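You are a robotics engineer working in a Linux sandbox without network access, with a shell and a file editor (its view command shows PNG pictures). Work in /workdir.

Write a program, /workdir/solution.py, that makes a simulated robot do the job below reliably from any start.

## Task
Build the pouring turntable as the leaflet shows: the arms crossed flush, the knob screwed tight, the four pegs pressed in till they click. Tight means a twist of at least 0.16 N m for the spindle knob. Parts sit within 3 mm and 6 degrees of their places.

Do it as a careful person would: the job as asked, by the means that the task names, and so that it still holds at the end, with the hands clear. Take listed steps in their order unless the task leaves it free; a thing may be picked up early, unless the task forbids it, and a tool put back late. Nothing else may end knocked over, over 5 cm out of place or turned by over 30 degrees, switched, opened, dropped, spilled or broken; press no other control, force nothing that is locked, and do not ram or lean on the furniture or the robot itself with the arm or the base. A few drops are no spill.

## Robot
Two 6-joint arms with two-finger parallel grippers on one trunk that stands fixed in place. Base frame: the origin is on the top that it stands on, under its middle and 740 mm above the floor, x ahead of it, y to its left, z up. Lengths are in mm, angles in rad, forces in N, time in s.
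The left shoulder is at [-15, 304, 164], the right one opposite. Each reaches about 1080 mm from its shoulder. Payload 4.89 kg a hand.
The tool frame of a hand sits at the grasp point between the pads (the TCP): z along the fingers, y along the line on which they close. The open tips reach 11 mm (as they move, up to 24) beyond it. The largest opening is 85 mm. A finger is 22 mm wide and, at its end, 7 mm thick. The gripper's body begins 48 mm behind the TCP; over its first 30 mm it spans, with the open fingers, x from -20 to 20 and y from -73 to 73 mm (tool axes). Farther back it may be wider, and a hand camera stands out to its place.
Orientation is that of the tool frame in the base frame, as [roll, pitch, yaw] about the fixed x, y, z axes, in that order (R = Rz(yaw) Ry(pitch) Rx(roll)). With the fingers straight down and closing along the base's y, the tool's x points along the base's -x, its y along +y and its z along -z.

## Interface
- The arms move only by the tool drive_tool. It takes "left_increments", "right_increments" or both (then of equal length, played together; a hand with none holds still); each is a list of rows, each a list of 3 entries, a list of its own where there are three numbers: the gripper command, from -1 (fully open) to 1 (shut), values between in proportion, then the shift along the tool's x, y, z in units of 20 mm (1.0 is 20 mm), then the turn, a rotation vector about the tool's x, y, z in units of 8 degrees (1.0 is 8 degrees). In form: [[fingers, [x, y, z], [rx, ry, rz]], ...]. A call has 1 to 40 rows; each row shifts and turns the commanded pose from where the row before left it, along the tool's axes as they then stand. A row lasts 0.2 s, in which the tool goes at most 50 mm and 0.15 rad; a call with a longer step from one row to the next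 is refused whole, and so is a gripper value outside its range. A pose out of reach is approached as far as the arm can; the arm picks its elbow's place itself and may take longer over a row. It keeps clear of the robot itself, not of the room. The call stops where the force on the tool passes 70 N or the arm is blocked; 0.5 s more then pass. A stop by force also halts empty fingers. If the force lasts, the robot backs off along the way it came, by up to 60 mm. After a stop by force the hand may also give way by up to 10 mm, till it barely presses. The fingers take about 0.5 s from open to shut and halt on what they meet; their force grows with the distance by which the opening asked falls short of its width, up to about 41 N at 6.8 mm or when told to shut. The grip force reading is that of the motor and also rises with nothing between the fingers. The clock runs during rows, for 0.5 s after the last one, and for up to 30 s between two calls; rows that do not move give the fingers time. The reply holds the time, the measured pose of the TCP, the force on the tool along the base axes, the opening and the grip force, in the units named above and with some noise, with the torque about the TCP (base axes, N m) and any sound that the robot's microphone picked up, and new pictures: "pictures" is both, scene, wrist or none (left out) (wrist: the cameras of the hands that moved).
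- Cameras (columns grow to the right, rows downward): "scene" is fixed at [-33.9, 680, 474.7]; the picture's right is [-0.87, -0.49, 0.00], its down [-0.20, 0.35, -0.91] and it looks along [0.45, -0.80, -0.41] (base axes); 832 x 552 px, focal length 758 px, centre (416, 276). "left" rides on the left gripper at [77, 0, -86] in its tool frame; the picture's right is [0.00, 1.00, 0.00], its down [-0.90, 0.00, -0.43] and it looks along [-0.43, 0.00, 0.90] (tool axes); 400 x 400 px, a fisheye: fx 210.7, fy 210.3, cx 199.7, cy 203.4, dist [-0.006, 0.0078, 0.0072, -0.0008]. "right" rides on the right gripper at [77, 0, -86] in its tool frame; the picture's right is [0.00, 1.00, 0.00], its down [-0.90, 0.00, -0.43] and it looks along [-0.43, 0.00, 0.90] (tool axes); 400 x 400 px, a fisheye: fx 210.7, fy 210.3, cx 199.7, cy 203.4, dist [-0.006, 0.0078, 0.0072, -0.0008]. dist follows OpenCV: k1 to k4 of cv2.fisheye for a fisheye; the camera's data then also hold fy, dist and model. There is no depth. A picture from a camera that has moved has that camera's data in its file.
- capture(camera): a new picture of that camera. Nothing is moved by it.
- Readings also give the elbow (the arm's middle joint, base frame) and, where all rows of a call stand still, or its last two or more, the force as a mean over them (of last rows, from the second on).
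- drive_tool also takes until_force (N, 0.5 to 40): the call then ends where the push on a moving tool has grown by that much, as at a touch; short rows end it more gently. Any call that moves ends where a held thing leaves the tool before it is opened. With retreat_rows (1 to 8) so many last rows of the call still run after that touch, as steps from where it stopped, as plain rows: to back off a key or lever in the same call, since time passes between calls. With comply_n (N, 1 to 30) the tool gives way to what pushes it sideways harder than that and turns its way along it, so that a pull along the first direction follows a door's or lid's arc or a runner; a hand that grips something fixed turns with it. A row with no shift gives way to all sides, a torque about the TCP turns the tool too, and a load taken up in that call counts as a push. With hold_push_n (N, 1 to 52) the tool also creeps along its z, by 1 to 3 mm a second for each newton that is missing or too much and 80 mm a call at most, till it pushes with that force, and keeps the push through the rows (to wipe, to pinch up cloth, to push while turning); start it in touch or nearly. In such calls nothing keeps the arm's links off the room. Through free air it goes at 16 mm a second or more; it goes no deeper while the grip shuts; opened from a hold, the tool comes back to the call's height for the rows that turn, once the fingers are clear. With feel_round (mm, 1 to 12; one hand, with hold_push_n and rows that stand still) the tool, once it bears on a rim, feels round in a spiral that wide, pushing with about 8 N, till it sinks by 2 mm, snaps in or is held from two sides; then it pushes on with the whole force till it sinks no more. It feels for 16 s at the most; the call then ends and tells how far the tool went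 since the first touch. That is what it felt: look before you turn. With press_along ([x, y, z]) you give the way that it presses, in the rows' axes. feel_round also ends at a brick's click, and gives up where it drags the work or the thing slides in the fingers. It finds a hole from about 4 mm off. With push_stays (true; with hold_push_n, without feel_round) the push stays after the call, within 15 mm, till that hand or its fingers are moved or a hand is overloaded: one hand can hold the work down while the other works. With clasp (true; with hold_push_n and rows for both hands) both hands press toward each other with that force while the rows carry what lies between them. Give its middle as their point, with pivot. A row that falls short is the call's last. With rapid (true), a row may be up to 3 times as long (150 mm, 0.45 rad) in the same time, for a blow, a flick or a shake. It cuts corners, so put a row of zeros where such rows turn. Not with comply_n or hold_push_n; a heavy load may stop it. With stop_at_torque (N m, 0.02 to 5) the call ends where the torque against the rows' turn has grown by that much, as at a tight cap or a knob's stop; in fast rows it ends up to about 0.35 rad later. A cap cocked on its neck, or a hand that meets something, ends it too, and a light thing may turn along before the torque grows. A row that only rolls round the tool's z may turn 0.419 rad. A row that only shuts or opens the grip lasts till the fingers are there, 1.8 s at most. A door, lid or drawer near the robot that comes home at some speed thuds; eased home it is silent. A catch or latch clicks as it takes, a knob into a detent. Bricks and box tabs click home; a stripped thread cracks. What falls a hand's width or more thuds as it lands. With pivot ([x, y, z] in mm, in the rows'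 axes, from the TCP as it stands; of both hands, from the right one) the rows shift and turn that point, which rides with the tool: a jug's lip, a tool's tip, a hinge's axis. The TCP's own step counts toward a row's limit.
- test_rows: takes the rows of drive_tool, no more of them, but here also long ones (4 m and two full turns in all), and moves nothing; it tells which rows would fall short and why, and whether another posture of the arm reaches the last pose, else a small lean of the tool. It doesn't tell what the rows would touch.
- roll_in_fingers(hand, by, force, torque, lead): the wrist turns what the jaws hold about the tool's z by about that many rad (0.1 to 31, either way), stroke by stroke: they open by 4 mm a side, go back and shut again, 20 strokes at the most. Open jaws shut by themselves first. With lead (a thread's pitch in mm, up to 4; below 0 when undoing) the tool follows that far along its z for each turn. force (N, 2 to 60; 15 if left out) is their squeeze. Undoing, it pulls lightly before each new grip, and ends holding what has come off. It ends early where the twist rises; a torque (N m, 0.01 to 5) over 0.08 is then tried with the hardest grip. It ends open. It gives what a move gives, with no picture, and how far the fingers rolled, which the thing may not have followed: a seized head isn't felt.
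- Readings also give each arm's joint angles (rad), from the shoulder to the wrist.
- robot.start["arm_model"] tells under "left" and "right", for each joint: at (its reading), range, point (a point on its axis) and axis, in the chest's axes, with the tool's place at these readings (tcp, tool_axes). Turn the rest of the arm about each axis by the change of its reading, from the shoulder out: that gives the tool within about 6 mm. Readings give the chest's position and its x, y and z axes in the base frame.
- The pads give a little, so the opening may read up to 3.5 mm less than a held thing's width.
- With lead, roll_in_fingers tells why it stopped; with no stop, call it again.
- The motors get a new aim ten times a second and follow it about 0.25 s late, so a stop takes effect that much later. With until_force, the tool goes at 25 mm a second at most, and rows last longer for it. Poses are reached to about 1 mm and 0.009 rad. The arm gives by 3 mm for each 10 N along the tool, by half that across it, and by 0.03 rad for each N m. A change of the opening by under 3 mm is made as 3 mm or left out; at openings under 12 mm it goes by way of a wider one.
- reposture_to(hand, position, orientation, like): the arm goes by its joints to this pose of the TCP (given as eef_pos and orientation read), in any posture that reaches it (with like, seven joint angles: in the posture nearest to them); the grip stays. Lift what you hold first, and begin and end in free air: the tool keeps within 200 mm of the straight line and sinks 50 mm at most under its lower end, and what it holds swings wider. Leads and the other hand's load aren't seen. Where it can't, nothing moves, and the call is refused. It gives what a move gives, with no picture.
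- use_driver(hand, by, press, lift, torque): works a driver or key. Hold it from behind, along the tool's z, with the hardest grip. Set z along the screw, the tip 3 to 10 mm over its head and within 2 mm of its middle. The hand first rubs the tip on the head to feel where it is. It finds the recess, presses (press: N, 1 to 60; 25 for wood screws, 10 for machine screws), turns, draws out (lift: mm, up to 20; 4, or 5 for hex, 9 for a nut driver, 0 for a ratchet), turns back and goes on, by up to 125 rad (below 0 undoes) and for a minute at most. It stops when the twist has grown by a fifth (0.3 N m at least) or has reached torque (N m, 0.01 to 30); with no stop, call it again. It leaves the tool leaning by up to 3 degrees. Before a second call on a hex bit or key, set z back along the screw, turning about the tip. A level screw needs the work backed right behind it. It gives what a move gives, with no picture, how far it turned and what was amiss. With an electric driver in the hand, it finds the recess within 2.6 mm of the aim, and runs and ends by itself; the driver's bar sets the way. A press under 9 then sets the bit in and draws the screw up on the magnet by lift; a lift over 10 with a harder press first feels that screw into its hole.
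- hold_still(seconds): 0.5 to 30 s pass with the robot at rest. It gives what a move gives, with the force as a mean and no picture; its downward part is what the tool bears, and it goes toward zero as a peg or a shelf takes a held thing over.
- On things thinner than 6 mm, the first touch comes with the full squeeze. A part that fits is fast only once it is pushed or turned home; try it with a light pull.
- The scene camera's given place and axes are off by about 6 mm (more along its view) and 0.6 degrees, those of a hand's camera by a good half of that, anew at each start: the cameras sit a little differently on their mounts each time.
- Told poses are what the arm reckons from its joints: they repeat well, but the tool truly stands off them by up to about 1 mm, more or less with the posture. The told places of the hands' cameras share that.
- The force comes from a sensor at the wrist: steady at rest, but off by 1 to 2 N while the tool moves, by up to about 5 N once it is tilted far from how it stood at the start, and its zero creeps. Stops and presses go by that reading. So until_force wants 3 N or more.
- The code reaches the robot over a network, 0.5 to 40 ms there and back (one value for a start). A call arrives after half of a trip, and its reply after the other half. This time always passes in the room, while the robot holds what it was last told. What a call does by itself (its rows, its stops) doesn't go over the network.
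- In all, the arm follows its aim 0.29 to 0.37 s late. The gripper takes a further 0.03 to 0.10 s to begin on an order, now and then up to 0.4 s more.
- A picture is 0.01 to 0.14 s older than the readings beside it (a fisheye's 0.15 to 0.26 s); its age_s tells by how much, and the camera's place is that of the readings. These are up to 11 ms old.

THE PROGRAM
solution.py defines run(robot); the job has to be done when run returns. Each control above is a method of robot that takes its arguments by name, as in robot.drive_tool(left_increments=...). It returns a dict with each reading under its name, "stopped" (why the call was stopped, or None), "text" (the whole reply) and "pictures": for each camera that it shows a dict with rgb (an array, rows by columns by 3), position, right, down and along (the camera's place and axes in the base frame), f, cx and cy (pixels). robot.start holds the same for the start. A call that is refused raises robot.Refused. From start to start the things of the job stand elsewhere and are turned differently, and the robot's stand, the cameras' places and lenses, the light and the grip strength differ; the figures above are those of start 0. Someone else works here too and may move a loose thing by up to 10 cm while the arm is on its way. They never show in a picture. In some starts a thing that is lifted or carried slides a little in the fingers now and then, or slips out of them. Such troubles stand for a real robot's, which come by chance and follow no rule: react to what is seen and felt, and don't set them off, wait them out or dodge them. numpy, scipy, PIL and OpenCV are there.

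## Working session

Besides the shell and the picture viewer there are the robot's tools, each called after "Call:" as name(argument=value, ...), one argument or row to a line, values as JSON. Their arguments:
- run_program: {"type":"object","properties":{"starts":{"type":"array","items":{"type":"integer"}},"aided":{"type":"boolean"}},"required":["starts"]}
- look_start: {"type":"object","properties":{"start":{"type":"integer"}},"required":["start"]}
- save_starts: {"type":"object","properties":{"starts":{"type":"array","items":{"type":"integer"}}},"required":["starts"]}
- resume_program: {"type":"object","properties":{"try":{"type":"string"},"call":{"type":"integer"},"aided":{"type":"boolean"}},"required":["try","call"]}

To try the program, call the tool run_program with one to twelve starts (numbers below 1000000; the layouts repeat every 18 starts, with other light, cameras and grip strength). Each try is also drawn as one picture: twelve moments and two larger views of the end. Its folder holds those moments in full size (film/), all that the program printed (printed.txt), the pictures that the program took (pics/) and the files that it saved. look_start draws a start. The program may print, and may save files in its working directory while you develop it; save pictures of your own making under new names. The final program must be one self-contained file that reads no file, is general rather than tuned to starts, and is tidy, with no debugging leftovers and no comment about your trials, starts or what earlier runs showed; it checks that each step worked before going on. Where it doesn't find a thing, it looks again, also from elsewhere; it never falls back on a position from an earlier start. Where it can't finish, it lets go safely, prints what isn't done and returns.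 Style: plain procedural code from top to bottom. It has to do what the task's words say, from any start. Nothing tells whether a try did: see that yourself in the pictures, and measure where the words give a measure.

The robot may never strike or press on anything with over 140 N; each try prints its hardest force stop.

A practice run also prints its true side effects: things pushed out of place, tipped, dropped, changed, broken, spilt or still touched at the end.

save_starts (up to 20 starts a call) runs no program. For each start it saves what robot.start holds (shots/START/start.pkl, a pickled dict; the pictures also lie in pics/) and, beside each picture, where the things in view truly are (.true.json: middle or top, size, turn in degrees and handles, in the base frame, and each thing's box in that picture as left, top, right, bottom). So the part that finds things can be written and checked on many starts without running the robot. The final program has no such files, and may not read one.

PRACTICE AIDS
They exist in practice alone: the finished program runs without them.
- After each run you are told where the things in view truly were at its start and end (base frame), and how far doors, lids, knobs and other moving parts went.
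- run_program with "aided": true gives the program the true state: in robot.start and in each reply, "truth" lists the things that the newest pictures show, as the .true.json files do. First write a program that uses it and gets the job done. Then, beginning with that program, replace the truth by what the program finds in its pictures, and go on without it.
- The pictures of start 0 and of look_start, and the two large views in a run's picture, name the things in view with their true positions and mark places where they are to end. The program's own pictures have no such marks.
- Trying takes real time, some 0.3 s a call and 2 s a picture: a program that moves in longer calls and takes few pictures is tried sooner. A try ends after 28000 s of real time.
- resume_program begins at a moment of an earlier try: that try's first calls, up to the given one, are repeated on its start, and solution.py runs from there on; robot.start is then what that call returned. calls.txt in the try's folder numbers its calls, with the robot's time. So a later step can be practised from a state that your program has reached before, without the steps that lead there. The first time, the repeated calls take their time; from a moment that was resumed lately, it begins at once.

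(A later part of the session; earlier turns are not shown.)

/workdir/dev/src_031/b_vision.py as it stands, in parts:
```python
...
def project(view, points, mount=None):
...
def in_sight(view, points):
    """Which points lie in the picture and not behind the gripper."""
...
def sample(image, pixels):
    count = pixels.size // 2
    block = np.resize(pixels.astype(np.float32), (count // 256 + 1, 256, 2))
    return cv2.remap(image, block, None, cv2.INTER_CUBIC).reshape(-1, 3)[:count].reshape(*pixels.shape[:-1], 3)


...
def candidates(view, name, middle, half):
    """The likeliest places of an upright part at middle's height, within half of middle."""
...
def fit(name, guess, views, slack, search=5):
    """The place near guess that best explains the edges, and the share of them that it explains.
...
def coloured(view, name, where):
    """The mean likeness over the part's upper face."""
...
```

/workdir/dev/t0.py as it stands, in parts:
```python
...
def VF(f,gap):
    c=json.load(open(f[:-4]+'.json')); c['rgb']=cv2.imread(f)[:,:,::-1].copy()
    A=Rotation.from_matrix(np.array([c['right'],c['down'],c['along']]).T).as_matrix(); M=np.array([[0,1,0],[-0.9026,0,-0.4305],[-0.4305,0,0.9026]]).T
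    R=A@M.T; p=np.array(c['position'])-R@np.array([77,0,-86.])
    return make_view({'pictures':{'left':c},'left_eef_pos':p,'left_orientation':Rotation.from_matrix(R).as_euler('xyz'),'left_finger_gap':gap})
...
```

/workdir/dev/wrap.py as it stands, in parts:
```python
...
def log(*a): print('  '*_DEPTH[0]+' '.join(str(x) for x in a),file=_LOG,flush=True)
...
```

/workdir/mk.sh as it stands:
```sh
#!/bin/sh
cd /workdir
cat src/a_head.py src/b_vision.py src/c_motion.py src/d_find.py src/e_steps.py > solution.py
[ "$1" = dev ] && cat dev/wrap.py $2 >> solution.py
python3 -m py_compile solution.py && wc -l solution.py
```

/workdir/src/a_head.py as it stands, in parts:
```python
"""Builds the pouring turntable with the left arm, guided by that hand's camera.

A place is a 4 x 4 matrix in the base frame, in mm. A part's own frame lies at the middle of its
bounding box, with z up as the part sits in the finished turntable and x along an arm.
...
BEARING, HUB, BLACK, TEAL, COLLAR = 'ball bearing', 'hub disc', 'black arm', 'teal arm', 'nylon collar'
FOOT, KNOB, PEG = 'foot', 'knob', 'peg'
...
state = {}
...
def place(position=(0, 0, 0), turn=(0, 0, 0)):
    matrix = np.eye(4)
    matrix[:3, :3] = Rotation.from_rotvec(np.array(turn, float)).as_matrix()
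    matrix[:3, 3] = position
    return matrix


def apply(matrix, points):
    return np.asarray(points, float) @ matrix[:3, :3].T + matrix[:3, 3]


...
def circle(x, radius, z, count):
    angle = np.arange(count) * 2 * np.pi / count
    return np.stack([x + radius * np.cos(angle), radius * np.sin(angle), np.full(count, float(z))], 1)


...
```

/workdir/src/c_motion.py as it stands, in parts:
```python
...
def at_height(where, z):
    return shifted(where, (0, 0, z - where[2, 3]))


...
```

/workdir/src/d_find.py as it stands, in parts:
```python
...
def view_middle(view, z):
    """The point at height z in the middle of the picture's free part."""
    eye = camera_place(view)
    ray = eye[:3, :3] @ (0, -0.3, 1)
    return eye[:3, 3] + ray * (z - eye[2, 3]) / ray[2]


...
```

```bash
cd /workdir && cut -c1-200 runs/042_start58/log.txt | grep -v -E "fit upright|fit fit_loose|spot_parts|     R " | head -60
```

```text
>> pick_up [black arm]
    #1 drive [9, 'wrist'] t302 [320.8, 269.8, 199.3] y-0.2 F[0.7, 0.5, 0.5] gap84.7
         fit loose black arm [<262.0,160.6,13.0 h6.3 t41.4>, 0.84] col 0.89
  == find_part [black arm] -> <262.0,160.6,13.0 h6.3 t41.4>
  >> reach_round [black arm, <262.0,160.6,13.0 h6.3 t41.4>, []]
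      #2 test_rows every row is in reach
    == choose_yaw [black arm, <262.0,160.6,13.0 h6.3 t41.4>, []] -> 0.11
    #3 drive [8, 'wrist'] t309 [293.2, 164.5, 76.1] y6.1 F[0.2, 0.9, 0.7] gap40.0
         truth black arm [262.0, 161.0, 15.0] yaw -174.0 tilt 43 in tool [31.4 -0.3 61.1]
       fit loose black arm [<261.8,161.5,13.0 h6.2 t41.4>, 0.80] col 0.98
    #4 drive [4] t310 [291.1, 187.3, 61.6] y6.3 F[1.3, 0.3, 2.3] gap40.0
    #5 drive [4, 8] t313 [292.1, 173.0, 31.0] y6.3 F[1.2, 0.2, 4.1] gap40.0 stopped in row 4 
    #6 drive [2] t314 [293.2, 173.7, 32.7] y6.3 F[1.1, 0.2, 2.4] gap40.0
    #7 drive [2, 'wrist'] t315 [293.1, 173.7, 32.6] y6.3 F[1.1, 0.2, 2.3] gap40.0
         truth black arm [262.0, 161.0, 15.0] yaw -174.0 tilt 43 in tool [32.4 -1.  19.7]
       fit loose black arm [<262.3,160.5,13.0 h6.5 t41.4>, 0.73] col 0.97
    #8 drive [3] t317 [290.4, 192.8, 73.4] y6.3 F[1.4, 0.2, 2.1] gap40.0
  << reach_round  -> None
  == find_part [black arm] -> <262.3,160.5,13.0 h6.5 t41.4>
  >> reach_round [black arm, <262.3,160.5,13.0 h6.5 t41.4>, [0.11]]
      #9 test_rows left hand would fall short: row 11, 12 (row 11: the arm would meet the robot's body; short by 18.0 mm and 0.0 rad; another posture of the arm reaches the last p
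      #10 test_rows every row is in reach
    == choose_yaw [black arm, <262.3,160.5,13.0 h6.5 t41.4>, [0.11]] -> 0.11
    #11 drive [12, 'wrist'] t320 [294.0, 163.8, 76.2] y6.3 F[0.5, 1.0, 0.8] gap32.8
         truth black arm [262.0, 161.0, 15.0] yaw -174.0 tilt 43 in tool [32.   0.9 61.3]
       fit loose black arm [<262.1,161.5,13.0 h6.1 t41.4>, 0.81] col 1.00
    #12 drive [4] t322 [291.7, 187.1, 60.7] y6.0 F[1.1, 0.4, 2.5] gap33.1
    #13 drive [4, 8] t324 [292.7, 172.8, 30.2] y6.2 F[1.2, 0.4, 2.2] gap32.8
    #14 drive [2, 'wrist'] t325 [292.7, 172.8, 30.2] y6.2 F[1.1, 0.4, 2.5] gap32.8
         truth black arm [262.0, 161.0, 15.0] yaw -174.0 tilt 43 in tool [31.8 -1.3 17.3]
       fit loose black arm [<261.4,161.3,14.5 h6.2 t43.7>, 0.79] col 0.97
  << reach_round  -> <261.4,161.3,14.5 h6.2 t43.7>
  #15 drive [4, 'wrist'] t328 [292.7, 173.0, 30.4] y6.1 F[0.9, 1.9, 3.1] gap28.7
       truth black arm [262.0, 162.0, 14.0] yaw -174.0 tilt 39 in tool [31.7 -0.2 18.1]
  #16 drive [3] t329 [292.9, 172.9, 30.1] y6.1 F[1.0, 0.5, 5.0] gap40.0
  #17 drive [7] t331 [292.8, 173.7, 150.0] y6.3 F[0.4, 0.3, 0.2] gap40.0
    #18 drive [16, 'wrist'] t335 [330.0, 169.9, 200.0] y-90.1 F[0.7, 0.8, 0.3] gap84.7
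         fit loose black arm [<260.9,162.1,14.5 h6.5 t33.7>, 0.87] col 0.82
  == find_part [black arm] -> <260.9,162.1,14.5 h6.5 t33.7>
  >> reach_round [black arm, <260.9,162.1,14.5 h6.5 t33.7>, [0.11, 0.11]]
      #19 test_rows left hand would fall short: row 5, 6 (row 5: the arm would meet the robot's body; short by 18.0 mm and 0.0 rad; another posture of the arm reaches the last pose
      #20 test_rows every row is in reach
    == choose_yaw [black arm, <260.9,162.1,14.5 h6.5 t33.7>, [0.11, 0.11]] -> 0.11
    #21 drive [18, 'wrist'] t345 [292.2, 165.4, 77.8] y6.4 F[0.7, 0.8, 0.9] gap32.8
         truth black arm [262.0, 162.0, 14.0] yaw -174.0 tilt 39 in tool [30.4 -0.1 63.8]
       fit loose black arm [<261.3,162.6,13.9 h6.2 t40.7>, 0.94] col 0.99
    #22 drive [4] t348 [290.5, 188.5, 61.5] y6.3 F[1.2, 0.4, 2.0] gap32.8
    #23 drive [3, 8] t350 [291.4, 177.6, 38.1] y6.3 F[1.2, 0.5, 2.1] gap32.8
    #24 drive [2, 'wrist'] t351 [291.5, 177.7, 38.2] y6.3 F[1.4, 0.7, 2.3] gap32.8
         truth black arm [262.0, 162.0, 14.0] yaw -174.0 tilt 39 in tool [31.2 -1.  27. ]
       fit loose black arm [<261.4,162.2,13.9 h6.4 t40.7>, 0.62] col 1.00
  << reach_round  -> <261.4,162.2,13.9 h6.4 t40.7>
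  #25 drive [4, 'wrist'] t354 [293.6, 178.1, 45.8] y6.3 F[-0.6, 3.8, 26.2] gap9.6
       truth black arm [264.0, 164.0, 15.0] yaw -174.0 tilt 68 in tool [31.3  3.5 32.2]
  #26 drive [3] t357 [294.1, 178.3, 48.2] y6.3 F[1.3, 0.3, 2.6] gap40.0
  #27 drive [6] t358 [292.3, 176.5, 140.3] y6.2 F[0.8, 0.7, 0.6] gap40.0
    #28 drive [16, 'wrist'] t362 [330.4, 170.1, 199.9] y-90.2 F[0.5, 0.6, 0.4] gap85.3
         fit loose black arm [<261.1,171.5,9.9 h2.0 t3.7>, 0.79] col 0.41
  == find_part [black arm] -> <261.1,171.5,9.9 h2.0 t3.7>
  >> reach_round [black arm, <261.1,171.5,9.9 h2.0 t3.7>, [0.11, 0.11, 0.11]]
```

```bash
cd /workdir && grep -E ">> (reach_round|turn_over|put_back|draw)|hardest|stops so" runs/042_start58/log.txt | cut -c1-150; ./mk.sh && awk 'length>120{print FILENAME": "FNR": "length}' solution.py; grep -n -B3 "^# -----" solution.py | head -60; grep -n -i -E "trial|start [0-9]|debug|truth|TODO|open\(" solution.py
```

```text
  >> reach_round [black arm, <262.0,160.6,13.0 h6.3 t41.4>, []]
  >> reach_round [black arm, <262.3,160.5,13.0 h6.5 t41.4>, [0.11]]
  >> reach_round [black arm, <260.9,162.1,14.5 h6.5 t33.7>, [0.11, 0.11]]
  >> reach_round [black arm, <261.1,171.5,9.9 h2.0 t3.7>, [0.11, 0.11, 0.11]]
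  >> reach_round [black arm, <262.3,171.8,8.1 h1.3 t2.6>, [0.11, 0.11, 0.11, -3.12]]
  >> reach_round [black arm, <262.2,171.6,8.1 h1.3 t2.6>, [0.11, 0.11, 0.11, -3.12, -3.12]]
  >> reach_round [black arm, <262.1,171.5,8.1 h1.4 t2.6>, [0.11, 0.11, 0.11, -3.12, -3.12, -3.12]]
  >> turn_over [black arm, <31.9,0.3,26.3 h-179.9 t179.5>, 3.14]
    >> put_back [black arm]
  >> reach_round [black arm, <316.4,349.2,12.0 h12.0 t0.0>, []]
>> put_back [black arm]
1125 solution.py
85-    """A step can't be done."""
86-
87-
88:# ---------------------------------------------------------------- geometry
--
129-    return matrix
130-
131-
132:# ---------------------------------------------------------------- pictures
--
255-    return [place(points[border:, border:][peak], (0, 0, yaws[which[peak]])) for peak in peaks]
256-
257-
258:# ---------------------------------------------------------------- fitting a part's edges
--
420-    return float(np.minimum(np.abs(np.concatenate(misses)), 1).mean()), mount, where
421-
422-
423:# ---------------------------------------------------------------- moving
--
554-        goals.append(down((*xy, 235), hand_yaw(start) + angle - first))
555-    move_right(goals)
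556-
557:# ---------------------------------------------------------------- finding things
--
690-
691-
692-
693:# ---------------------------------------------------------------- picking up
--
877-    let_go(name)
878-
879-
880:# ---------------------------------------------------------------- the spindle
--
996-    return True
997-
998-
999:# ---------------------------------------------------------------- the pegs
--
1090-    return False
1091-
1092-
1093:# ---------------------------------------------------------------- the job
```

```bash
cd /workdir && python3 - <<'E'
import glob
for f in sorted(glob.glob('src/*.py')):
    s=open(f).read().strip('\n')+'\n'
    if 'a_head' not in f: s='\n\n'+s
    open(f,'w').write(s)
s=open('src/a_head.py').read()
s=s.replace('''"""Builds the pouring turntable with the left arm, guided by that hand's camera.

''','''"""Builds the pouring turntable with the left hand, guided by that hand's camera.

The right hand keeps out of the way, and helps only to turn over an arm that lies wrong way up.
''')
open('src/a_head.py','w').write(s)
E
./mk.sh && python3 - <<'E'
import re
s=open('/workdir/solution.py').read()
print(len(re.findall(r'\n\n\n\n',s)), [m.start() for m in re.finditer(r'[^\n]\n\n(def |# ---)',s)], max(map(len,s.split('\n'))))
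E
head -8 solution.py; cp solution.py dev/solution_043.py; rm -rf dev/src_043; cp -r src dev/src_043
```

```text
1126 solution.py
0 [3585, 4687, 10667, 19375, 25121, 31401, 40388, 44987, 48793] 119
"""Builds the pouring turntable with the left hand, guided by that hand's camera.

The right hand keeps out of the way, and helps only to turn over an arm that lies wrong way up.
A place is a 4 x 4 matrix in the base frame, in mm. A part's own frame lies at the middle of its
bounding box, with z up as the part sits in the finished turntable and x along an arm.
"""
import itertools
```

Call:
run_program(
  starts=[80,81,82,83,84,85,86,87,88,89,90,91],
)

```text
start 80: the program ran to its end; ended at 590 s after 241 calls; force stops 0; side effects: none; picture: runs/043_start80/film.png
truly, at the start (base frame, mm): spindle foot middle [239.0, 12.0, 49.0], turned 144.0 degrees; ball bearing middle [200.0, -208.0, 10.0], turned 95.0 degrees; hub disc middle [214.0, -307.0, 12.0], turned 95.0 degrees; nylon collar middle [274.0, -201.0, 9.0], turned 95.0 degrees; black arm middle [327.0, 368.0, 12.0], turned 177.0 degrees; teal arm middle [322.0, 299.0, 12.0], turned 177.0 degrees; spindle knob middle [294.0, -300.0, 17.0], turned 95.0 degrees; canvas peg middle [347.0, -174.0, 24.0], turned 95.0 degrees; canvas peg middle [352.0, -224.0, 24.0], turned 95.0 degrees; canvas peg middle [357.0, -274.0, 24.0], turned 95.0 degrees; canvas peg middle [361.0, -324.0, 24.0], turned 95.0 degrees; turntable leaflet middle [542.0, -6.0, 133.0], turned -92.0 degrees; turntable parts tray middle [280.0, -256.0, 9.0], turned -85.0 degrees; turntable arms tray middle [325.0, 334.0, 6.0], turned -93.0 degrees
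truly, at the end (base frame, mm): spindle foot middle [166.0, 30.0, 49.0], turned 143.0 degrees; hub disc middle [167.0, 30.0, 54.0], turned 126.0 degrees; nylon collar middle [166.0, 30.0, 83.0], turned 95.0 degrees; black arm middle [167.0, 30.0, 70.0], turned 136.0 degrees; teal arm middle [166.0, 30.0, 70.0], turned -134.0 degrees; spindle knob middle [166.0, 30.0, 101.0], turned 86.0 degrees; canvas peg middle [89.0, -52.0, 84.0], turned 52.0 degrees; canvas peg middle [244.0, 111.0, 84.0], turned -128.0 degrees; canvas peg middle [85.0, 107.0, 84.0], turned -36.0 degrees; canvas peg middle [248.0, -48.0, 85.0], turned 143.0 degrees; turntable arms tray middle [325.0, 334.0, 6.0], turned -93.0 degrees; yellow t-shirt middle [265.0, 605.0, 22.0], its own corners (two of the hem, then the upper outer ends) [[315.0, 629.0, 3.0], [261.0, 599.0, 2.0], [232.0, 667.0, 1.0], [309.0, 490.0, 1.0]], the middle of its top edge [219.0, 570.0, 2.0], 22% lying open; turntable leaflet middle [542.0, -6.0, 133.0], turned -92.0 degrees

start 81: the program ran to its end; ended at 578 s after 229 calls; force stops 0; side effects: none; picture: runs/043_start81/film.png
truly, at the start (base frame, mm): spindle foot middle [273.0, 5.0, 49.0], turned -160.0 degrees; ball bearing middle [211.0, -197.0, 10.0], turned 90.0 degrees; hub disc middle [216.0, -297.0, 12.0], turned 90.0 degrees; nylon collar middle [286.0, -197.0, 9.0], turned 90.0 degrees; black arm middle [273.0, 270.0, 12.0], turned -178.0 degrees; teal arm middle [276.0, 200.0, 12.0], turned -178.0 degrees; spindle knob middle [296.0, -297.0, 17.0], turned 90.0 degrees; canvas peg middle [361.0, -177.0, 24.0], turned 90.0 degrees; canvas peg middle [361.0, -227.0, 24.0], turned 90.0 degrees; canvas peg middle [361.0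, -277.0, 24.0], turned 90.0 degrees; canvas peg middle [361.0, -327.0, 24.0], turned 90.0 degrees; turntable leaflet middle [576.0, 40.0, 133.0], turned -95.0 degrees; turntable parts tray middle [286.0, -252.0, 9.0], turned -90.0 degrees; turntable arms tray middle [275.0, 235.0, 6.0], turned -88.0 degrees
truly, at the end (base frame, mm): spindle foot middle [272.0, 5.0, 49.0], turned -160.0 degrees; hub disc middle [273.0, 6.0, 54.0], turned 120.0 degrees; nylon collar middle [272.0, 5.0, 83.0], turned 92.0 degrees; black arm middle [273.0, 5.0, 70.0], turned 138.0 degrees; teal arm middle [272.0, 5.0, 70.0], turned -133.0 degrees; spindle knob middle [272.0, 5.0, 101.0], turned 145.0 degrees; canvas peg middle [348.0, 88.0, 84.0], turned -132.0 degrees; canvas peg middle [356.0, -71.0, 85.0], turned 138.0 degrees; canvas peg middle [190.0, 81.0, 84.0], turned -67.0 degrees; canvas peg middle [196.0, -78.0, 84.0], turned 48.0 degrees; turntable arms tray middle [275.0, 235.0, 6.0], turned -88.0 degrees; turntable leaflet middle [576.0, 40.0, 133.0], turned -95.0 degrees

start 82: the program ran to its end; ended at 631 s after 253 calls; force stops 0; side effects: none; picture: runs/043_start82/film.png
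truly, at the start (base frame, mm): spindle foot middle [366.0, 14.0, 49.0], turned -153.0 degrees; ball bearing middle [191.0, -215.0, 10.0], turned 98.0 degrees; hub disc middle [210.0, -314.0, 12.0], turned 98.0 degrees; nylon collar middle [265.0, -205.0, 9.0], turned 98.0 degrees; black arm middle [327.0, 323.0, 12.0], turned -179.0 degrees; teal arm middle [328.0, 253.0, 12.0], turned -179.0 degrees; spindle knob middle [290.0, -302.0, 17.0], turned 98.0 degrees; canvas peg middle [336.0, -174.0, 24.0], turned 98.0 degrees; canvas peg middle [344.0, -223.0, 24.0], turned 98.0 degrees; canvas peg middle [351.0, -273.0, 24.0], turned 98.0 degrees; canvas peg middle [358.0, -322.0, 24.0], turned 98.0 degrees; turntable leaflet middle [599.0, 15.0, 133.0], turned -90.0 degrees; turntable parts tray middle [273.0, -259.0, 9.0], turned -82.0 degrees; turntable arms tray middle [327.0, 288.0, 6.0], turned -89.0 degrees
truly, at the end (base frame, mm): spindle foot middle [366.0, 14.0, 49.0], turned -153.0 degrees; hub disc middle [366.0, 14.0, 54.0], turned 109.0 degrees; black arm middle [366.0, 14.0, 70.0], turned 136.0 degrees; teal arm middle [366.0, 14.0, 70.0], turned -134.0 degrees; spindle knob middle [366.0, 14.0, 101.0], turned 152.0 degrees; canvas peg middle [285.0, 92.0, 85.0], turned -60.0 degrees; canvas peg middle [447.0, -64.0, 85.0], turned 145.0 degrees; canvas peg middle [288.0, -67.0, 84.0], turned 55.0 degrees; turntable arms tray middle [327.0, 288.0, 6.0], turned -89.0 degrees; yellow t-shirt middle [265.0, 605.0, 22.0], its own corners (two of the hem, then the upper outer ends) [[315.0, 629.0, 3.0], [261.0, 599.0, 2.0], [232.0, 667.0, 1.0], [309.0, 490.0, 1.0]], the middle of its top edge [219.0, 570.0, 2.0], 22% lying open; turntable leaflet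 middle [599.0, 15.0, 133.0], turned -90.0 degrees

start 83: the program ran to its end; ended at 596 s after 245 calls; force stops 0; side effects: none; picture: runs/043_start83/film.png
truly, at the start (base frame, mm): spindle foot middle [285.0, -21.0, 49.0], turned -1.0 degrees; ball bearing middle [196.0, -235.0, 10.0], turned 95.0 degrees; hub disc middle [209.0, -334.0, 12.0], turned 95.0 degrees; nylon collar middle [270.0, -228.0, 9.0], turned 95.0 degrees; black arm middle [327.0, 320.0, 12.0], turned 172.0 degrees; teal arm middle [317.0, 251.0, 12.0], turned 172.0 degrees; spindle knob middle [289.0, -327.0, 17.0], turned 95.0 degrees; canvas peg middle [343.0, -202.0, 24.0], turned 95.0 degrees; canvas peg middle [348.0, -252.0, 24.0], turned 95.0 degrees; canvas peg middle [352.0, -302.0, 24.0], turned 95.0 degrees; canvas peg middle [356.0, -352.0, 24.0], turned 95.0 degrees; turntable leaflet middle [599.0, 15.0, 133.0], turned -90.0 degrees; turntable parts tray middle [275.0, -283.0, 9.0], turned -85.0 degrees; turntable arms tray middle [322.0, 286.0, 6.0], turned -98.0 degrees
truly, at the end (base frame, mm): spindle foot middle [284.0, -19.0, 49.0], turned -1.0 degrees; hub disc middle [285.0, -19.0, 54.0], turned 122.0 degrees; black arm middle [284.0, -19.0, 70.0], turned 133.0 degrees; teal arm middle [284.0, -19.0, 70.0], turned -137.0 degrees; spindle knob middle [284.0, -19.0, 101.0], turned 149.0 degrees; canvas peg middle [207.0, 62.0, 84.0], turned -67.0 degrees; canvas peg middle [202.0, -97.0, 84.0], turned 48.0 degrees; canvas peg middle [362.0, -101.0, 84.0], turned 139.0 degrees; turntable arms tray middle [322.0, 286.0, 6.0], turned -98.0 degrees; yellow t-shirt middle [265.0, 605.0, 22.0], its own corners (two of the hem,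 then the upper outer ends) [[315.0, 629.0, 3.0], [261.0, 599.0, 2.0], [232.0, 667.0, 1.0], [309.0, 490.0, 1.0]], the middle of its top edge [219.0, 570.0, 2.0], 22% lying open; turntable leaflet middle [599.0, 15.0, 133.0], turned -90.0 degrees

start 84: the program ran to its end; ended at 581 s after 222 calls; force stops 0; side effects: none; picture: runs/043_start84/film.png
truly, at the start (base frame, mm): spindle foot middle [295.0, -68.0, 49.0], turned -17.0 degrees; ball bearing middle [197.0, -250.0, 10.0], turned 90.0 degrees; hub disc middle [202.0, -350.0, 12.0], turned 90.0 degrees; nylon collar middle [272.0, -250.0, 9.0], turned 90.0 degrees; black arm middle [313.0, 288.0, 12.0], turned 170.0 degrees; teal arm middle [302.0, 219.0, 12.0], turned 170.0 degrees; spindle knob middle [282.0, -350.0, 17.0], turned 90.0 degrees; canvas peg middle [346.0, -229.0, 24.0], turned 90.0 degrees; canvas peg middle [347.0, -279.0, 24.0], turned 90.0 degrees; canvas peg middle [347.0, -329.0, 24.0], turned 90.0 degrees; canvas peg middle [347.0, -379.0, 24.0], turned 90.0 degrees; turntable leaflet middle [585.0, -95.0, 133.0], turned -94.0 degrees; turntable parts tray middle [272.0, -305.0, 9.0], turned -90.0 degrees; turntable arms tray middle [307.0, 253.0, 6.0], turned -100.0 degrees
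truly, at the end (base frame, mm): spindle foot middle [295.0, -67.0, 49.0], turned -17.0 degrees; ball bearing middle [295.0, -67.0, 40.0], turned 109.0 degrees; hub disc middle [295.0, -67.0, 54.0], turned 121.0 degrees; nylon collar middle [295.0, -67.0, 83.0], turned 90.0 degrees; black arm middle [295.0, -67.0, 70.0], turned 138.0 degrees; teal arm middle [295.0, -67.0, 70.0], turned -132.0 degrees; spindle knob middle [295.0, -67.0, 101.0], turned -17.0 degrees; canvas peg middle [370.0, 17.0, 84.0], turned -117.0 degrees; canvas peg middle [211.0, 8.0, 84.0], turned -66.0 degrees; canvas peg middle [379.0, -141.0, 84.0], turned 145.0 degrees; canvas peg middle [220.0, -151.0, 84.0], turned 58.0 degrees; turntable arms tray middle [307.0, 253.0, 6.0], turned -100.0 degrees

start 85: the program ran to its end; ended at 546 s after 221 calls; force stops 0; side effects: none; picture: runs/043_start85/film.png
truly, at the start (base frame, mm): spindle foot middle [316.0, -13.0, 49.0], turned -147.0 degrees; ball bearing middle [218.0, -252.0, 10.0], turned 103.0 degrees; hub disc middle [246.0, -348.0, 12.0], turned 103.0 degrees; nylon collar middle [291.0, -235.0, 9.0], turned 103.0 degrees; black arm middle [324.0, 306.0, 12.0], turned 170.0 degrees; teal arm middle [311.0, 237.0, 12.0], turned 170.0 degrees; spindle knob middle [324.0, -330.0, 17.0], turned 103.0 degrees; canvas peg middle [359.0, -198.0, 24.0], turned 103.0 degrees; canvas peg middle [370.0, -247.0, 24.0], turned 103.0 degrees; canvas peg middle [382.0, -295.0, 24.0], turned 103.0 degrees; canvas peg middle [394.0, -344.0, 24.0], turned 103.0 degrees; turntable leaflet middle [598.0, 8.0, 133.0], turned -89.0 degrees; turntable parts tray middle [303.0, -288.0, 9.0], turned -77.0 degrees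; turntable arms tray middle [317.0, 271.0, 6.0], turned -100.0 degrees
truly, at the end (base frame, mm): spindle foot middle [315.0, -12.0, 49.0], turned -147.0 degrees; hub disc middle [316.0, -12.0, 54.0], turned 113.0 degrees; black arm middle [316.0, -12.0, 70.0], turned 134.0 degrees; teal arm middle [316.0, -12.0, 70.0], turned -136.0 degrees; spindle knob middle [315.0, -12.0, 101.0], turned 157.0 degrees; canvas peg middle [235.0, -91.0, 84.0], turned 58.0 degrees; canvas peg middle [238.0, 68.0, 84.0], turned -58.0 degrees; canvas peg middle [395.0, -92.0, 84.0], turned 148.0 degrees; turntable arms tray middle [317.0, 271.0, 6.0], turned -100.0 degrees; turntable leaflet middle [598.0, 8.0, 133.0], turned -89.0 degrees

start 86: the program ran to its end; ended at 601 s after 232 calls; force stops 0; side effects: none; picture: runs/043_start86/film.png
truly, at the start (base frame, mm): spindle foot middle [324.0, 39.0, 49.0], turned 108.0 degrees; ball bearing middle [203.0, -194.0, 10.0], turned 97.0 degrees; hub disc middle [220.0, -292.0, 12.0], turned 97.0 degrees; nylon collar middle [277.0, -185.0, 9.0], turned 97.0 degrees; black arm middle [317.0, 332.0, 12.0], turned -180.0 degrees; teal arm middle [317.0, 262.0, 12.0], turned -180.0 degrees; spindle knob middle [299.0, -283.0, 17.0], turned 97.0 degrees; canvas peg middle [349.0, -156.0, 24.0], turned 97.0 degrees; canvas peg middle [355.0, -206.0, 24.0], turned 97.0 degrees; canvas peg middle [361.0, -255.0, 24.0], turned 97.0 degrees; canvas peg middle [367.0, -305.0, 24.0], turned 97.0 degrees; turntable leaflet middle [571.0, -62.0, 133.0], turned -87.0 degrees; turntable parts tray middle [284.0, -239.0, 9.0], turned -83.0 degrees; turntable arms tray middle [317.0, 297.0, 6.0], turned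 -90.0 degrees
truly, at the end (base frame, mm): spindle foot middle [303.0, 88.0, 49.0], turned 108.0 degrees; hub disc middle [304.0, 89.0, 54.0], turned 125.0 degrees; black arm middle [304.0, 88.0, 70.0], turned 137.0 degrees; teal arm middle [303.0, 88.0, 70.0], turned -133.0 degrees; spindle knob middle [303.0, 88.0, 101.0], turned 150.0 degrees; canvas peg middle [386.0, 11.0, 85.0], turned 143.0 degrees; canvas peg middle [226.0, 6.0, 84.0], turned 55.0 degrees; canvas peg middle [222.0, 165.0, 85.0], turned -61.0 degrees; turntable arms tray middle [317.0, 297.0, 6.0], turned -90.0 degrees; yellow t-shirt middle [265.0, 605.0, 22.0], its own corners (two of the hem, then the upper outer ends) [[315.0, 629.0, 3.0], [261.0, 599.0, 2.0], [232.0, 667.0, 1.0], [309.0, 490.0, 1.0]], the middle of its top edge [219.0, 570.0, 2.0], 22% lying open

start 87: the program ran to its end; ended at 563 s after 223 calls; force stops 0; side effects: none; picture: runs/043_start87/film.png
truly, at the start (base frame, mm): spindle foot middle [282.0, -3.0, 49.0], turned 119.0 degrees; ball bearing middle [208.0, -220.0, 10.0], turned 94.0 degrees; hub disc middle [221.0, -319.0, 12.0], turned 94.0 degrees; nylon collar middle [283.0, -214.0, 9.0], turned 94.0 degrees; black arm middle [322.0, 317.0, 12.0], turned -177.0 degrees; teal arm middle [326.0, 247.0, 12.0], turned -177.0 degrees; spindle knob middle [301.0, -313.0, 17.0], turned 94.0 degrees; canvas peg middle [356.0, -188.0, 24.0], turned 94.0 degrees; canvas peg middle [360.0, -238.0, 24.0], turned 94.0 degrees; canvas peg middle [364.0, -288.0, 24.0], turned 94.0 degrees; canvas peg middle [368.0, -338.0, 24.0], turned 94.0 degrees; turntable leaflet middle [599.0, 15.0, 133.0], turned -90.0 degrees; turntable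 parts tray middle [287.0, -269.0, 9.0], turned -86.0 degrees; turntable arms tray middle [324.0, 282.0, 6.0], turned -87.0 degrees
truly, at the end (base frame, mm): spindle foot middle [282.0, -2.0, 49.0], turned 119.0 degrees; ball bearing middle [282.0, -2.0, 40.0], turned 96.0 degrees; hub disc middle [282.0, -2.0, 54.0], turned 124.0 degrees; nylon collar middle [282.0, -2.0, 83.0], turned 94.0 degrees; black arm middle [282.0, -2.0, 70.0], turned 137.0 degrees; teal arm middle [282.0, -2.0, 70.0], turned -134.0 degrees; spindle knob middle [282.0, -2.0, 101.0], turned -151.0 degrees; canvas peg middle [204.0, -84.0, 84.0], turned 51.0 degrees; canvas peg middle [201.0, 75.0, 84.0], turned -63.0 degrees; canvas peg middle [359.0, 79.0, 84.0], turned -128.0 degrees; canvas peg middle [364.0, -79.0, 84.0], turned 142.0 degrees; turntable arms tray middle [324.0, 282.0, 6.0], turned -87.0 degrees; turntable leaflet middle [599.0, 15.0, 133.0], turned -90.0 degrees

start 88: the program ran to its end; ended at 36 s after 12 calls; force stops 0; side effects: none; picture: runs/043_start88/film.png
truly, at the start (base frame, mm): spindle foot middle [340.0, 30.0, 49.0], turned -37.0 degrees; ball bearing middle [234.0, -230.0, 10.0], turned 97.0 degrees; hub disc middle [251.0, -329.0, 12.0], turned 97.0 degrees; nylon collar middle [309.0, -221.0, 9.0], turned 97.0 degrees; black arm middle [325.0, 343.0, 12.0], turned -178.0 degrees; teal arm middle [328.0, 273.0, 12.0], turned -178.0 degrees; spindle knob middle [330.0, -319.0, 17.0], turned 97.0 degrees; canvas peg middle [381.0, -192.0, 24.0], turned 97.0 degrees; canvas peg middle [387.0, -242.0, 24.0], turned 97.0 degrees; canvas peg middle [393.0, -292.0, 24.0], turned 97.0 degrees; canvas peg middle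 [399.0, -341.0, 24.0], turned 97.0 degrees; turntable leaflet middle [593.0, 22.0, 133.0], turned -90.0 degrees; turntable parts tray middle [315.0, -276.0, 9.0], turned -83.0 degrees; turntable arms tray middle [327.0, 308.0, 6.0], turned -88.0 degrees
truly, at the end (base frame, mm): spindle foot middle [340.0, 30.0, 49.0], turned -37.0 degrees; ball bearing middle [234.0, -230.0, 10.0], turned 97.0 degrees; hub disc middle [251.0, -329.0, 12.0], turned 97.0 degrees; nylon collar middle [309.0, -221.0, 9.0], turned 97.0 degrees; black arm middle [325.0, 343.0, 12.0], turned -178.0 degrees; teal arm middle [328.0, 273.0, 12.0], turned -178.0 degrees; spindle knob middle [330.0, -319.0, 17.0], turned 97.0 degrees; canvas peg middle [381.0, -192.0, 24.0], turned 97.0 degrees; canvas peg middle [387.0, -242.0, 24.0], turned 97.0 degrees; canvas peg middle [393.0, -292.0, 24.0], turned 97.0 degrees; canvas peg middle [399.0, -341.0, 24.0], turned 97.0 degrees; turntable arms tray middle [327.0, 308.0, 6.0], turned -88.0 degrees; yellow t-shirt middle [265.0, 605.0, 22.0], its own corners (two of the hem, then the upper outer ends) [[315.0, 629.0, 3.0], [261.0, 599.0, 2.0], [232.0, 667.0, 1.0], [309.0, 490.0, 1.0]], the middle of its top edge [219.0, 570.0, 2.0], 22% lying open; turntable leaflet middle [593.0, 22.0, 133.0], turned -90.0 degrees
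Not finished: the foot can't be found. Still to fit: ball bearing, hub disc, black arm, teal arm, nylon collar, knob, peg, peg, peg, peg.

start 89: the program ran to its end; ended at 574 s after 242 calls; force stops 0; side effects: none; picture: runs/043_start89/film.png
truly, at the start (base frame, mm): spindle foot middle [239.0, -35.0, 49.0], turned -28.0 degrees; ball bearing middle [199.0, -245.0, 10.0], turned 97.0 degrees; hub disc middle [215.0, -344.0, 12.0], turned 97.0 degrees; nylon collar middle [273.0, -236.0, 9.0], turned 97.0 degrees; black arm middle [333.0, 304.0, 12.0], turned 176.0 degrees; teal arm middle [327.0, 234.0, 12.0], turned 176.0 degrees; spindle knob middle [295.0, -334.0, 17.0], turned 97.0 degrees; canvas peg middle [346.0, -208.0, 24.0], turned 97.0 degrees; canvas peg middle [351.0, -257.0, 24.0], turned 97.0 degrees; canvas peg middle [357.0, -307.0, 24.0], turned 97.0 degrees; canvas peg middle [363.0, -357.0, 24.0], turned 97.0 degrees; turntable leaflet middle [584.0, -85.0, 133.0], turned -92.0 degrees; turntable parts tray middle [280.0, -291.0, 9.0], turned -83.0 degrees; turntable arms tray middle [330.0, 269.0, 6.0], turned -94.0 degrees
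truly, at the end (base frame, mm): spindle foot middle [238.0, -34.0, 49.0], turned -28.0 degrees; hub disc middle [238.0, -34.0, 54.0], turned 124.0 degrees; nylon collar middle [238.0, -34.0, 83.0], turned 95.0 degrees; black arm middle [238.0, -34.0, 70.0], turned 135.0 degrees; teal arm middle [238.0, -34.0, 70.0], turned -135.0 degrees; spindle knob middle [238.0, -34.0, 101.0], turned 61.0 degrees; canvas peg middle [318.0, -113.0, 84.0], turned 143.0 degrees; canvas peg middle [159.0, 45.0, 85.0], turned -63.0 degrees; canvas peg middle [159.0, -114.0, 84.0], turned 52.0 degrees; turntable arms tray middle [330.0, 269.0, 6.0], turned -94.0 degrees; yellow t-shirt middle [265.0, 555.0, 22.0], its own corners (two of the hem, then the upper outer ends) [[315.0, 579.0, 3.0], [261.0, 549.0, 2.0], [232.0, 617.0, 1.0], [309.0, 440.0, 1.0]], the middle of its top edge [219.0, 520.0, 2.0], 22% lying open

start 90: the program ran to its end; ended at 587 s after 240 calls; force stops 0; side effects: none; picture: runs/043_start90/film.png
truly, at the start (base frame, mm): spindle foot middle [331.0, -23.0, 49.0], turned -2.0 degrees; ball bearing middle [194.0, -270.0, 10.0], turned 89.0 degrees; hub disc middle [198.0, -370.0, 12.0], turned 89.0 degrees; nylon collar middle [269.0, -272.0, 9.0], turned 89.0 degrees; black arm middle [323.0, 261.0, 12.0], turned 175.0 degrees; teal arm middle [316.0, 192.0, 12.0], turned 175.0 degrees; spindle knob middle [278.0, -372.0, 17.0], turned 89.0 degrees; canvas peg middle [345.0, -253.0, 24.0], turned 89.0 degrees; canvas peg middle [344.0, -303.0, 24.0], turned 89.0 degrees; canvas peg middle [343.0, -353.0, 24.0], turned 89.0 degrees; canvas peg middle [342.0, -403.0, 24.0], turned 89.0 degrees; turntable leaflet middle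 [596.0, -11.0, 133.0], turned -92.0 degrees; turntable parts tray middle [268.0, -327.0, 9.0], turned -91.0 degrees; turntable arms tray middle [319.0, 227.0, 6.0], turned -95.0 degrees
truly, at the end (base frame, mm): spindle foot middle [331.0, -22.0, 49.0], turned -2.0 degrees; ball bearing middle [331.0, -22.0, 40.0], turned 88.0 degrees; hub disc middle [331.0, -22.0, 54.0], turned 116.0 degrees; nylon collar middle [331.0, -23.0, 83.0], turned 93.0 degrees; black arm middle [331.0, -23.0, 70.0], turned 138.0 degrees; teal arm middle [331.0, -23.0, 70.0], turned -132.0 degrees; spindle knob middle [331.0, -22.0, 101.0], turned -11.0 degrees; canvas peg middle [247.0, 52.0, 85.0], turned -69.0 degrees; canvas peg middle [256.0, -107.0, 84.0], turned 48.0 degrees; canvas peg middle [406.0, 61.0, 84.0], turned -133.0 degrees; canvas peg middle [415.0, -98.0, 84.0], turned 137.0 degrees; turntable arms tray middle [319.0, 227.0, 6.0], turned -95.0 degrees; turntable leaflet middle [596.0, -11.0, 133.0], turned -92.0 degrees

start 91: the program ran to its end; ended at 548 s after 218 calls; force stops 0; side effects: none; picture: runs/043_start91/film.png
truly, at the start (base frame, mm): spindle foot middle [305.0, 100.0, 49.0], turned 12.0 degrees; ball bearing middle [239.0, -173.0, 10.0], turned 92.0 degrees; hub disc middle [247.0, -273.0, 12.0], turned 92.0 degrees; nylon collar middle [314.0, -171.0, 9.0], turned 92.0 degrees; black arm middle [310.0, 365.0, 12.0], turned 171.0 degrees; teal arm middle [300.0, 296.0, 12.0], turned 171.0 degrees; spindle knob middle [327.0, -270.0, 17.0], turned 92.0 degrees; canvas peg middle [389.0, -148.0, 24.0], turned 92.0 degrees; canvas peg middle [390.0, -198.0, 24.0], turned 92.0 degrees; canvas peg middle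 [392.0, -248.0, 24.0], turned 92.0 degrees; canvas peg middle [393.0, -298.0, 24.0], turned 92.0 degrees; turntable leaflet middle [594.0, 77.0, 133.0], turned -89.0 degrees; turntable parts tray middle [316.0, -226.0, 9.0], turned -88.0 degrees
truly, at the end (base frame, mm): spindle foot middle [305.0, 101.0, 49.0], turned 12.0 degrees; hub disc middle [305.0, 101.0, 54.0], turned 121.0 degrees; black arm middle [305.0, 101.0, 70.0], turned 136.0 degrees; teal arm middle [304.0, 101.0, 70.0], turned -134.0 degrees; spindle knob middle [305.0, 101.0, 101.0], turned 147.0 degrees; canvas peg middle [386.0, 24.0, 84.0], turned 139.0 degrees; canvas peg middle [227.0, 20.0, 84.0], turned 48.0 degrees; canvas peg middle [224.0, 179.0, 85.0], turned -41.0 degrees; turntable arms tray middle [305.0, 331.0, 6.0], turned -99.0 degrees; turntable leaflet middle [594.0, 77.0, 133.0], turned -89.0 degrees; yellow t-shirt middle [265.0, 655.0, 22.0], its own corners (two of the hem, then the upper outer ends) [[316.0, 678.0, 3.0], [261.0, 649.0, 2.0], [233.0, 717.0, 1.0], [309.0, 540.0, 1.0]], the middle of its top edge [220.0, 620.0, 2.0], 22% lying open
```

```bash
cd /workdir && ls runs/043_start88/pics | head -30; python3 - <<'E'
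import cv2,glob,numpy as np
fs=sorted(glob.glob('/workdir/runs/043_start88/pics/*left.png'))
ims=[cv2.imread(f) for f in fs]
while len(ims)%4: ims.append(ims[0]*0)
cv2.imwrite('/workdir/dev/o.png',np.vstack([np.hstack(ims[i:i+4]) for i in range(0,len(ims),4)]))
E
```

```text
000_left.json
000_left.png
000_right.json
000_right.png
000_scene.json
000_scene.png
005_left.json
005_left.png
006_left.json
006_left.png
007_left.json
007_left.png
009_left.json
009_left.png
010_left.json
010_left.png
011_left.json
011_left.png
013_left.json
013_left.png
014_left.json
014_left.png
```

View /workdir/dev/o.png

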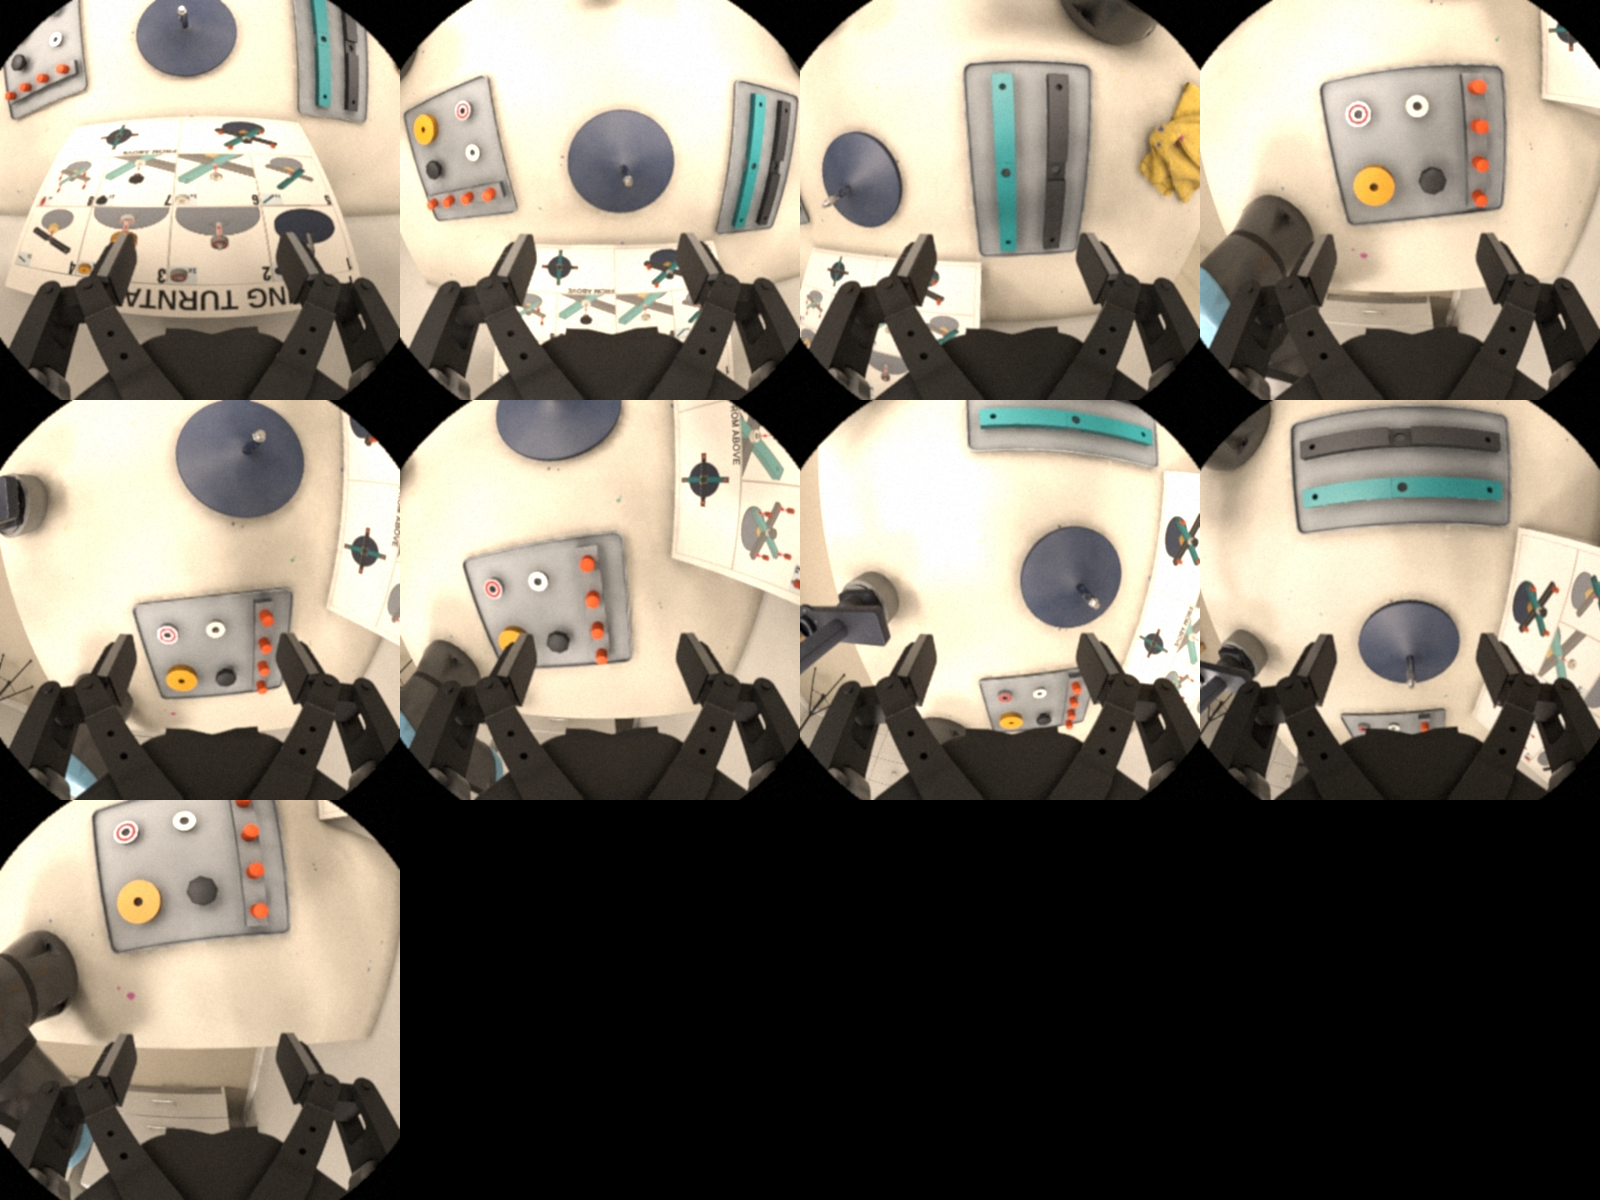

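```bash
cd /workdir && cat > dev/x5.py <<'E'
exec(open('/workdir/dev/t0.py').read())
fs=sorted(glob.glob('/workdir/runs/043_start88/pics/*left.png'))[1:]
state['white']=None; state['to do']=[BEARING,KNOB]
M=np.array([[0,1,0],[-0.9026,0,-0.4305],[-0.4305,0,0.9026]]).T
state['mount']=place((77,0,-86)); state['mount'][:3,:3]=Rotation.from_matrix(M).as_matrix()
for f in fs:
    v=VF(f,85)
    print(f[-12:],'white',state['white'])
    w=place((340,30,49)); pts=apply(w,circle(0,0.7*83.8,-36.6,20)); pts=pts[in_sight(v,pts)]
    if len(pts):
        rgb=sample(v['rgb'],project(v,pts)); l=np.log(rgb/state['white']); print('  rgb',rgb.mean(0),'red',(l[:,0]-l[:,1]).mean().round(2),'blue',(l[:,2]-l[:,1]).mean().round(2),'light',l.mean().round(2))
    for g in candidates(v,FOOT,view_middle(v,12),200):
        w,q=fit(FOOT,at_height(g,49),[v],(10,10,10,0,0,0)); print('   ',g[:3,3],w[:3,3],round(q,2),round(coloured(v,FOOT,w),2))
E
python3 dev/x5.py
```

```text
005_left.png white [254.53 254.51 246.6 ]
  rgb [106.96 106.79 117.02] red -0.0 blue 0.13 light -0.85
    [335.59  30.46  12.  ] [335.8   33.63  47.61] 1.0 0.15
    [338.59  30.46  12.  ] [335.8   33.63  47.6 ] 1.0 0.15
    [332.59  33.46  12.  ] [335.8   33.64  47.61] 1.0 0.15
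    [335.59  33.46  12.  ] [335.8   33.64  47.6 ] 1.0 0.15
    [338.59  33.46  12.  ] [335.8   33.64  47.61] 1.0 0.15
    [341.59  33.46  12.  ] [335.81  33.64  47.6 ] 1.0 0.15
006_left.png white [254.53 254.51 246.6 ]
  rgb [102.29 101.69 111.61] red 0.0 blue 0.13 light -0.88
    [415.46  78.52  12.  ] [414.28  75.73  52.85] 0.17 0.21
007_left.png white [254.53 254.51 246.6 ]
009_left.png white [254.53 254.51 246.6 ]
  rgb [ 98.93  98.44 107.61] red 0.0 blue 0.12 light -0.92
    [362.23  73.81  12.  ] [354.19  65.55  41.77] 0.15 0.07
    [323.23 112.81  12.  ] [323.23 112.81  49.  ] 0.0 0.15
010_left.png white [254.53 254.51 246.6 ]
  rgb [120.43 118.7  126.94] red 0.01 blue 0.1 light -0.73
011_left.png white [254.53 254.51 246.6 ]
  rgb [100.31  99.24 107.74] red 0.01 blue 0.12 light -0.91
    [340.43  34.21  12.  ] [344.39  33.26  46.81] 1.0 0.17
    [343.43  34.21  12.  ] [344.4   33.25  46.8 ] 1.0 0.17
    [346.43  34.21  12.  ] [344.4   33.25  46.8 ] 1.0 0.17
    [340.43  37.21  12.  ] [344.39  33.26  46.81] 1.0 0.17
    [343.43  37.21  12.  ] [344.4   33.26  46.8 ] 1.0 0.17
    [370.43 -19.79  12.  ] [371.17 -18.95  52.15] 0.16 0.17
013_left.png white [254.53 254.51 246.6 ]
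  rgb [ 95.36  95.37 104.84] red -0.0 blue 0.13 light -0.95
    [348.21  30.81  12.  ] [345.17  30.79  46.32] 0.97 0.29
    [432.21  12.81  12.  ] [433.61   4.7   42.57] 0.32 0.24
    [255.21   3.81  12.  ] [256.06   1.41  64.96] 0.27 0.33
    [318.21   3.81  12.  ] [327.28  12.43  42.49] 0.23 0.21
014_left.png white [254.53 254.51 246.6 ]
```

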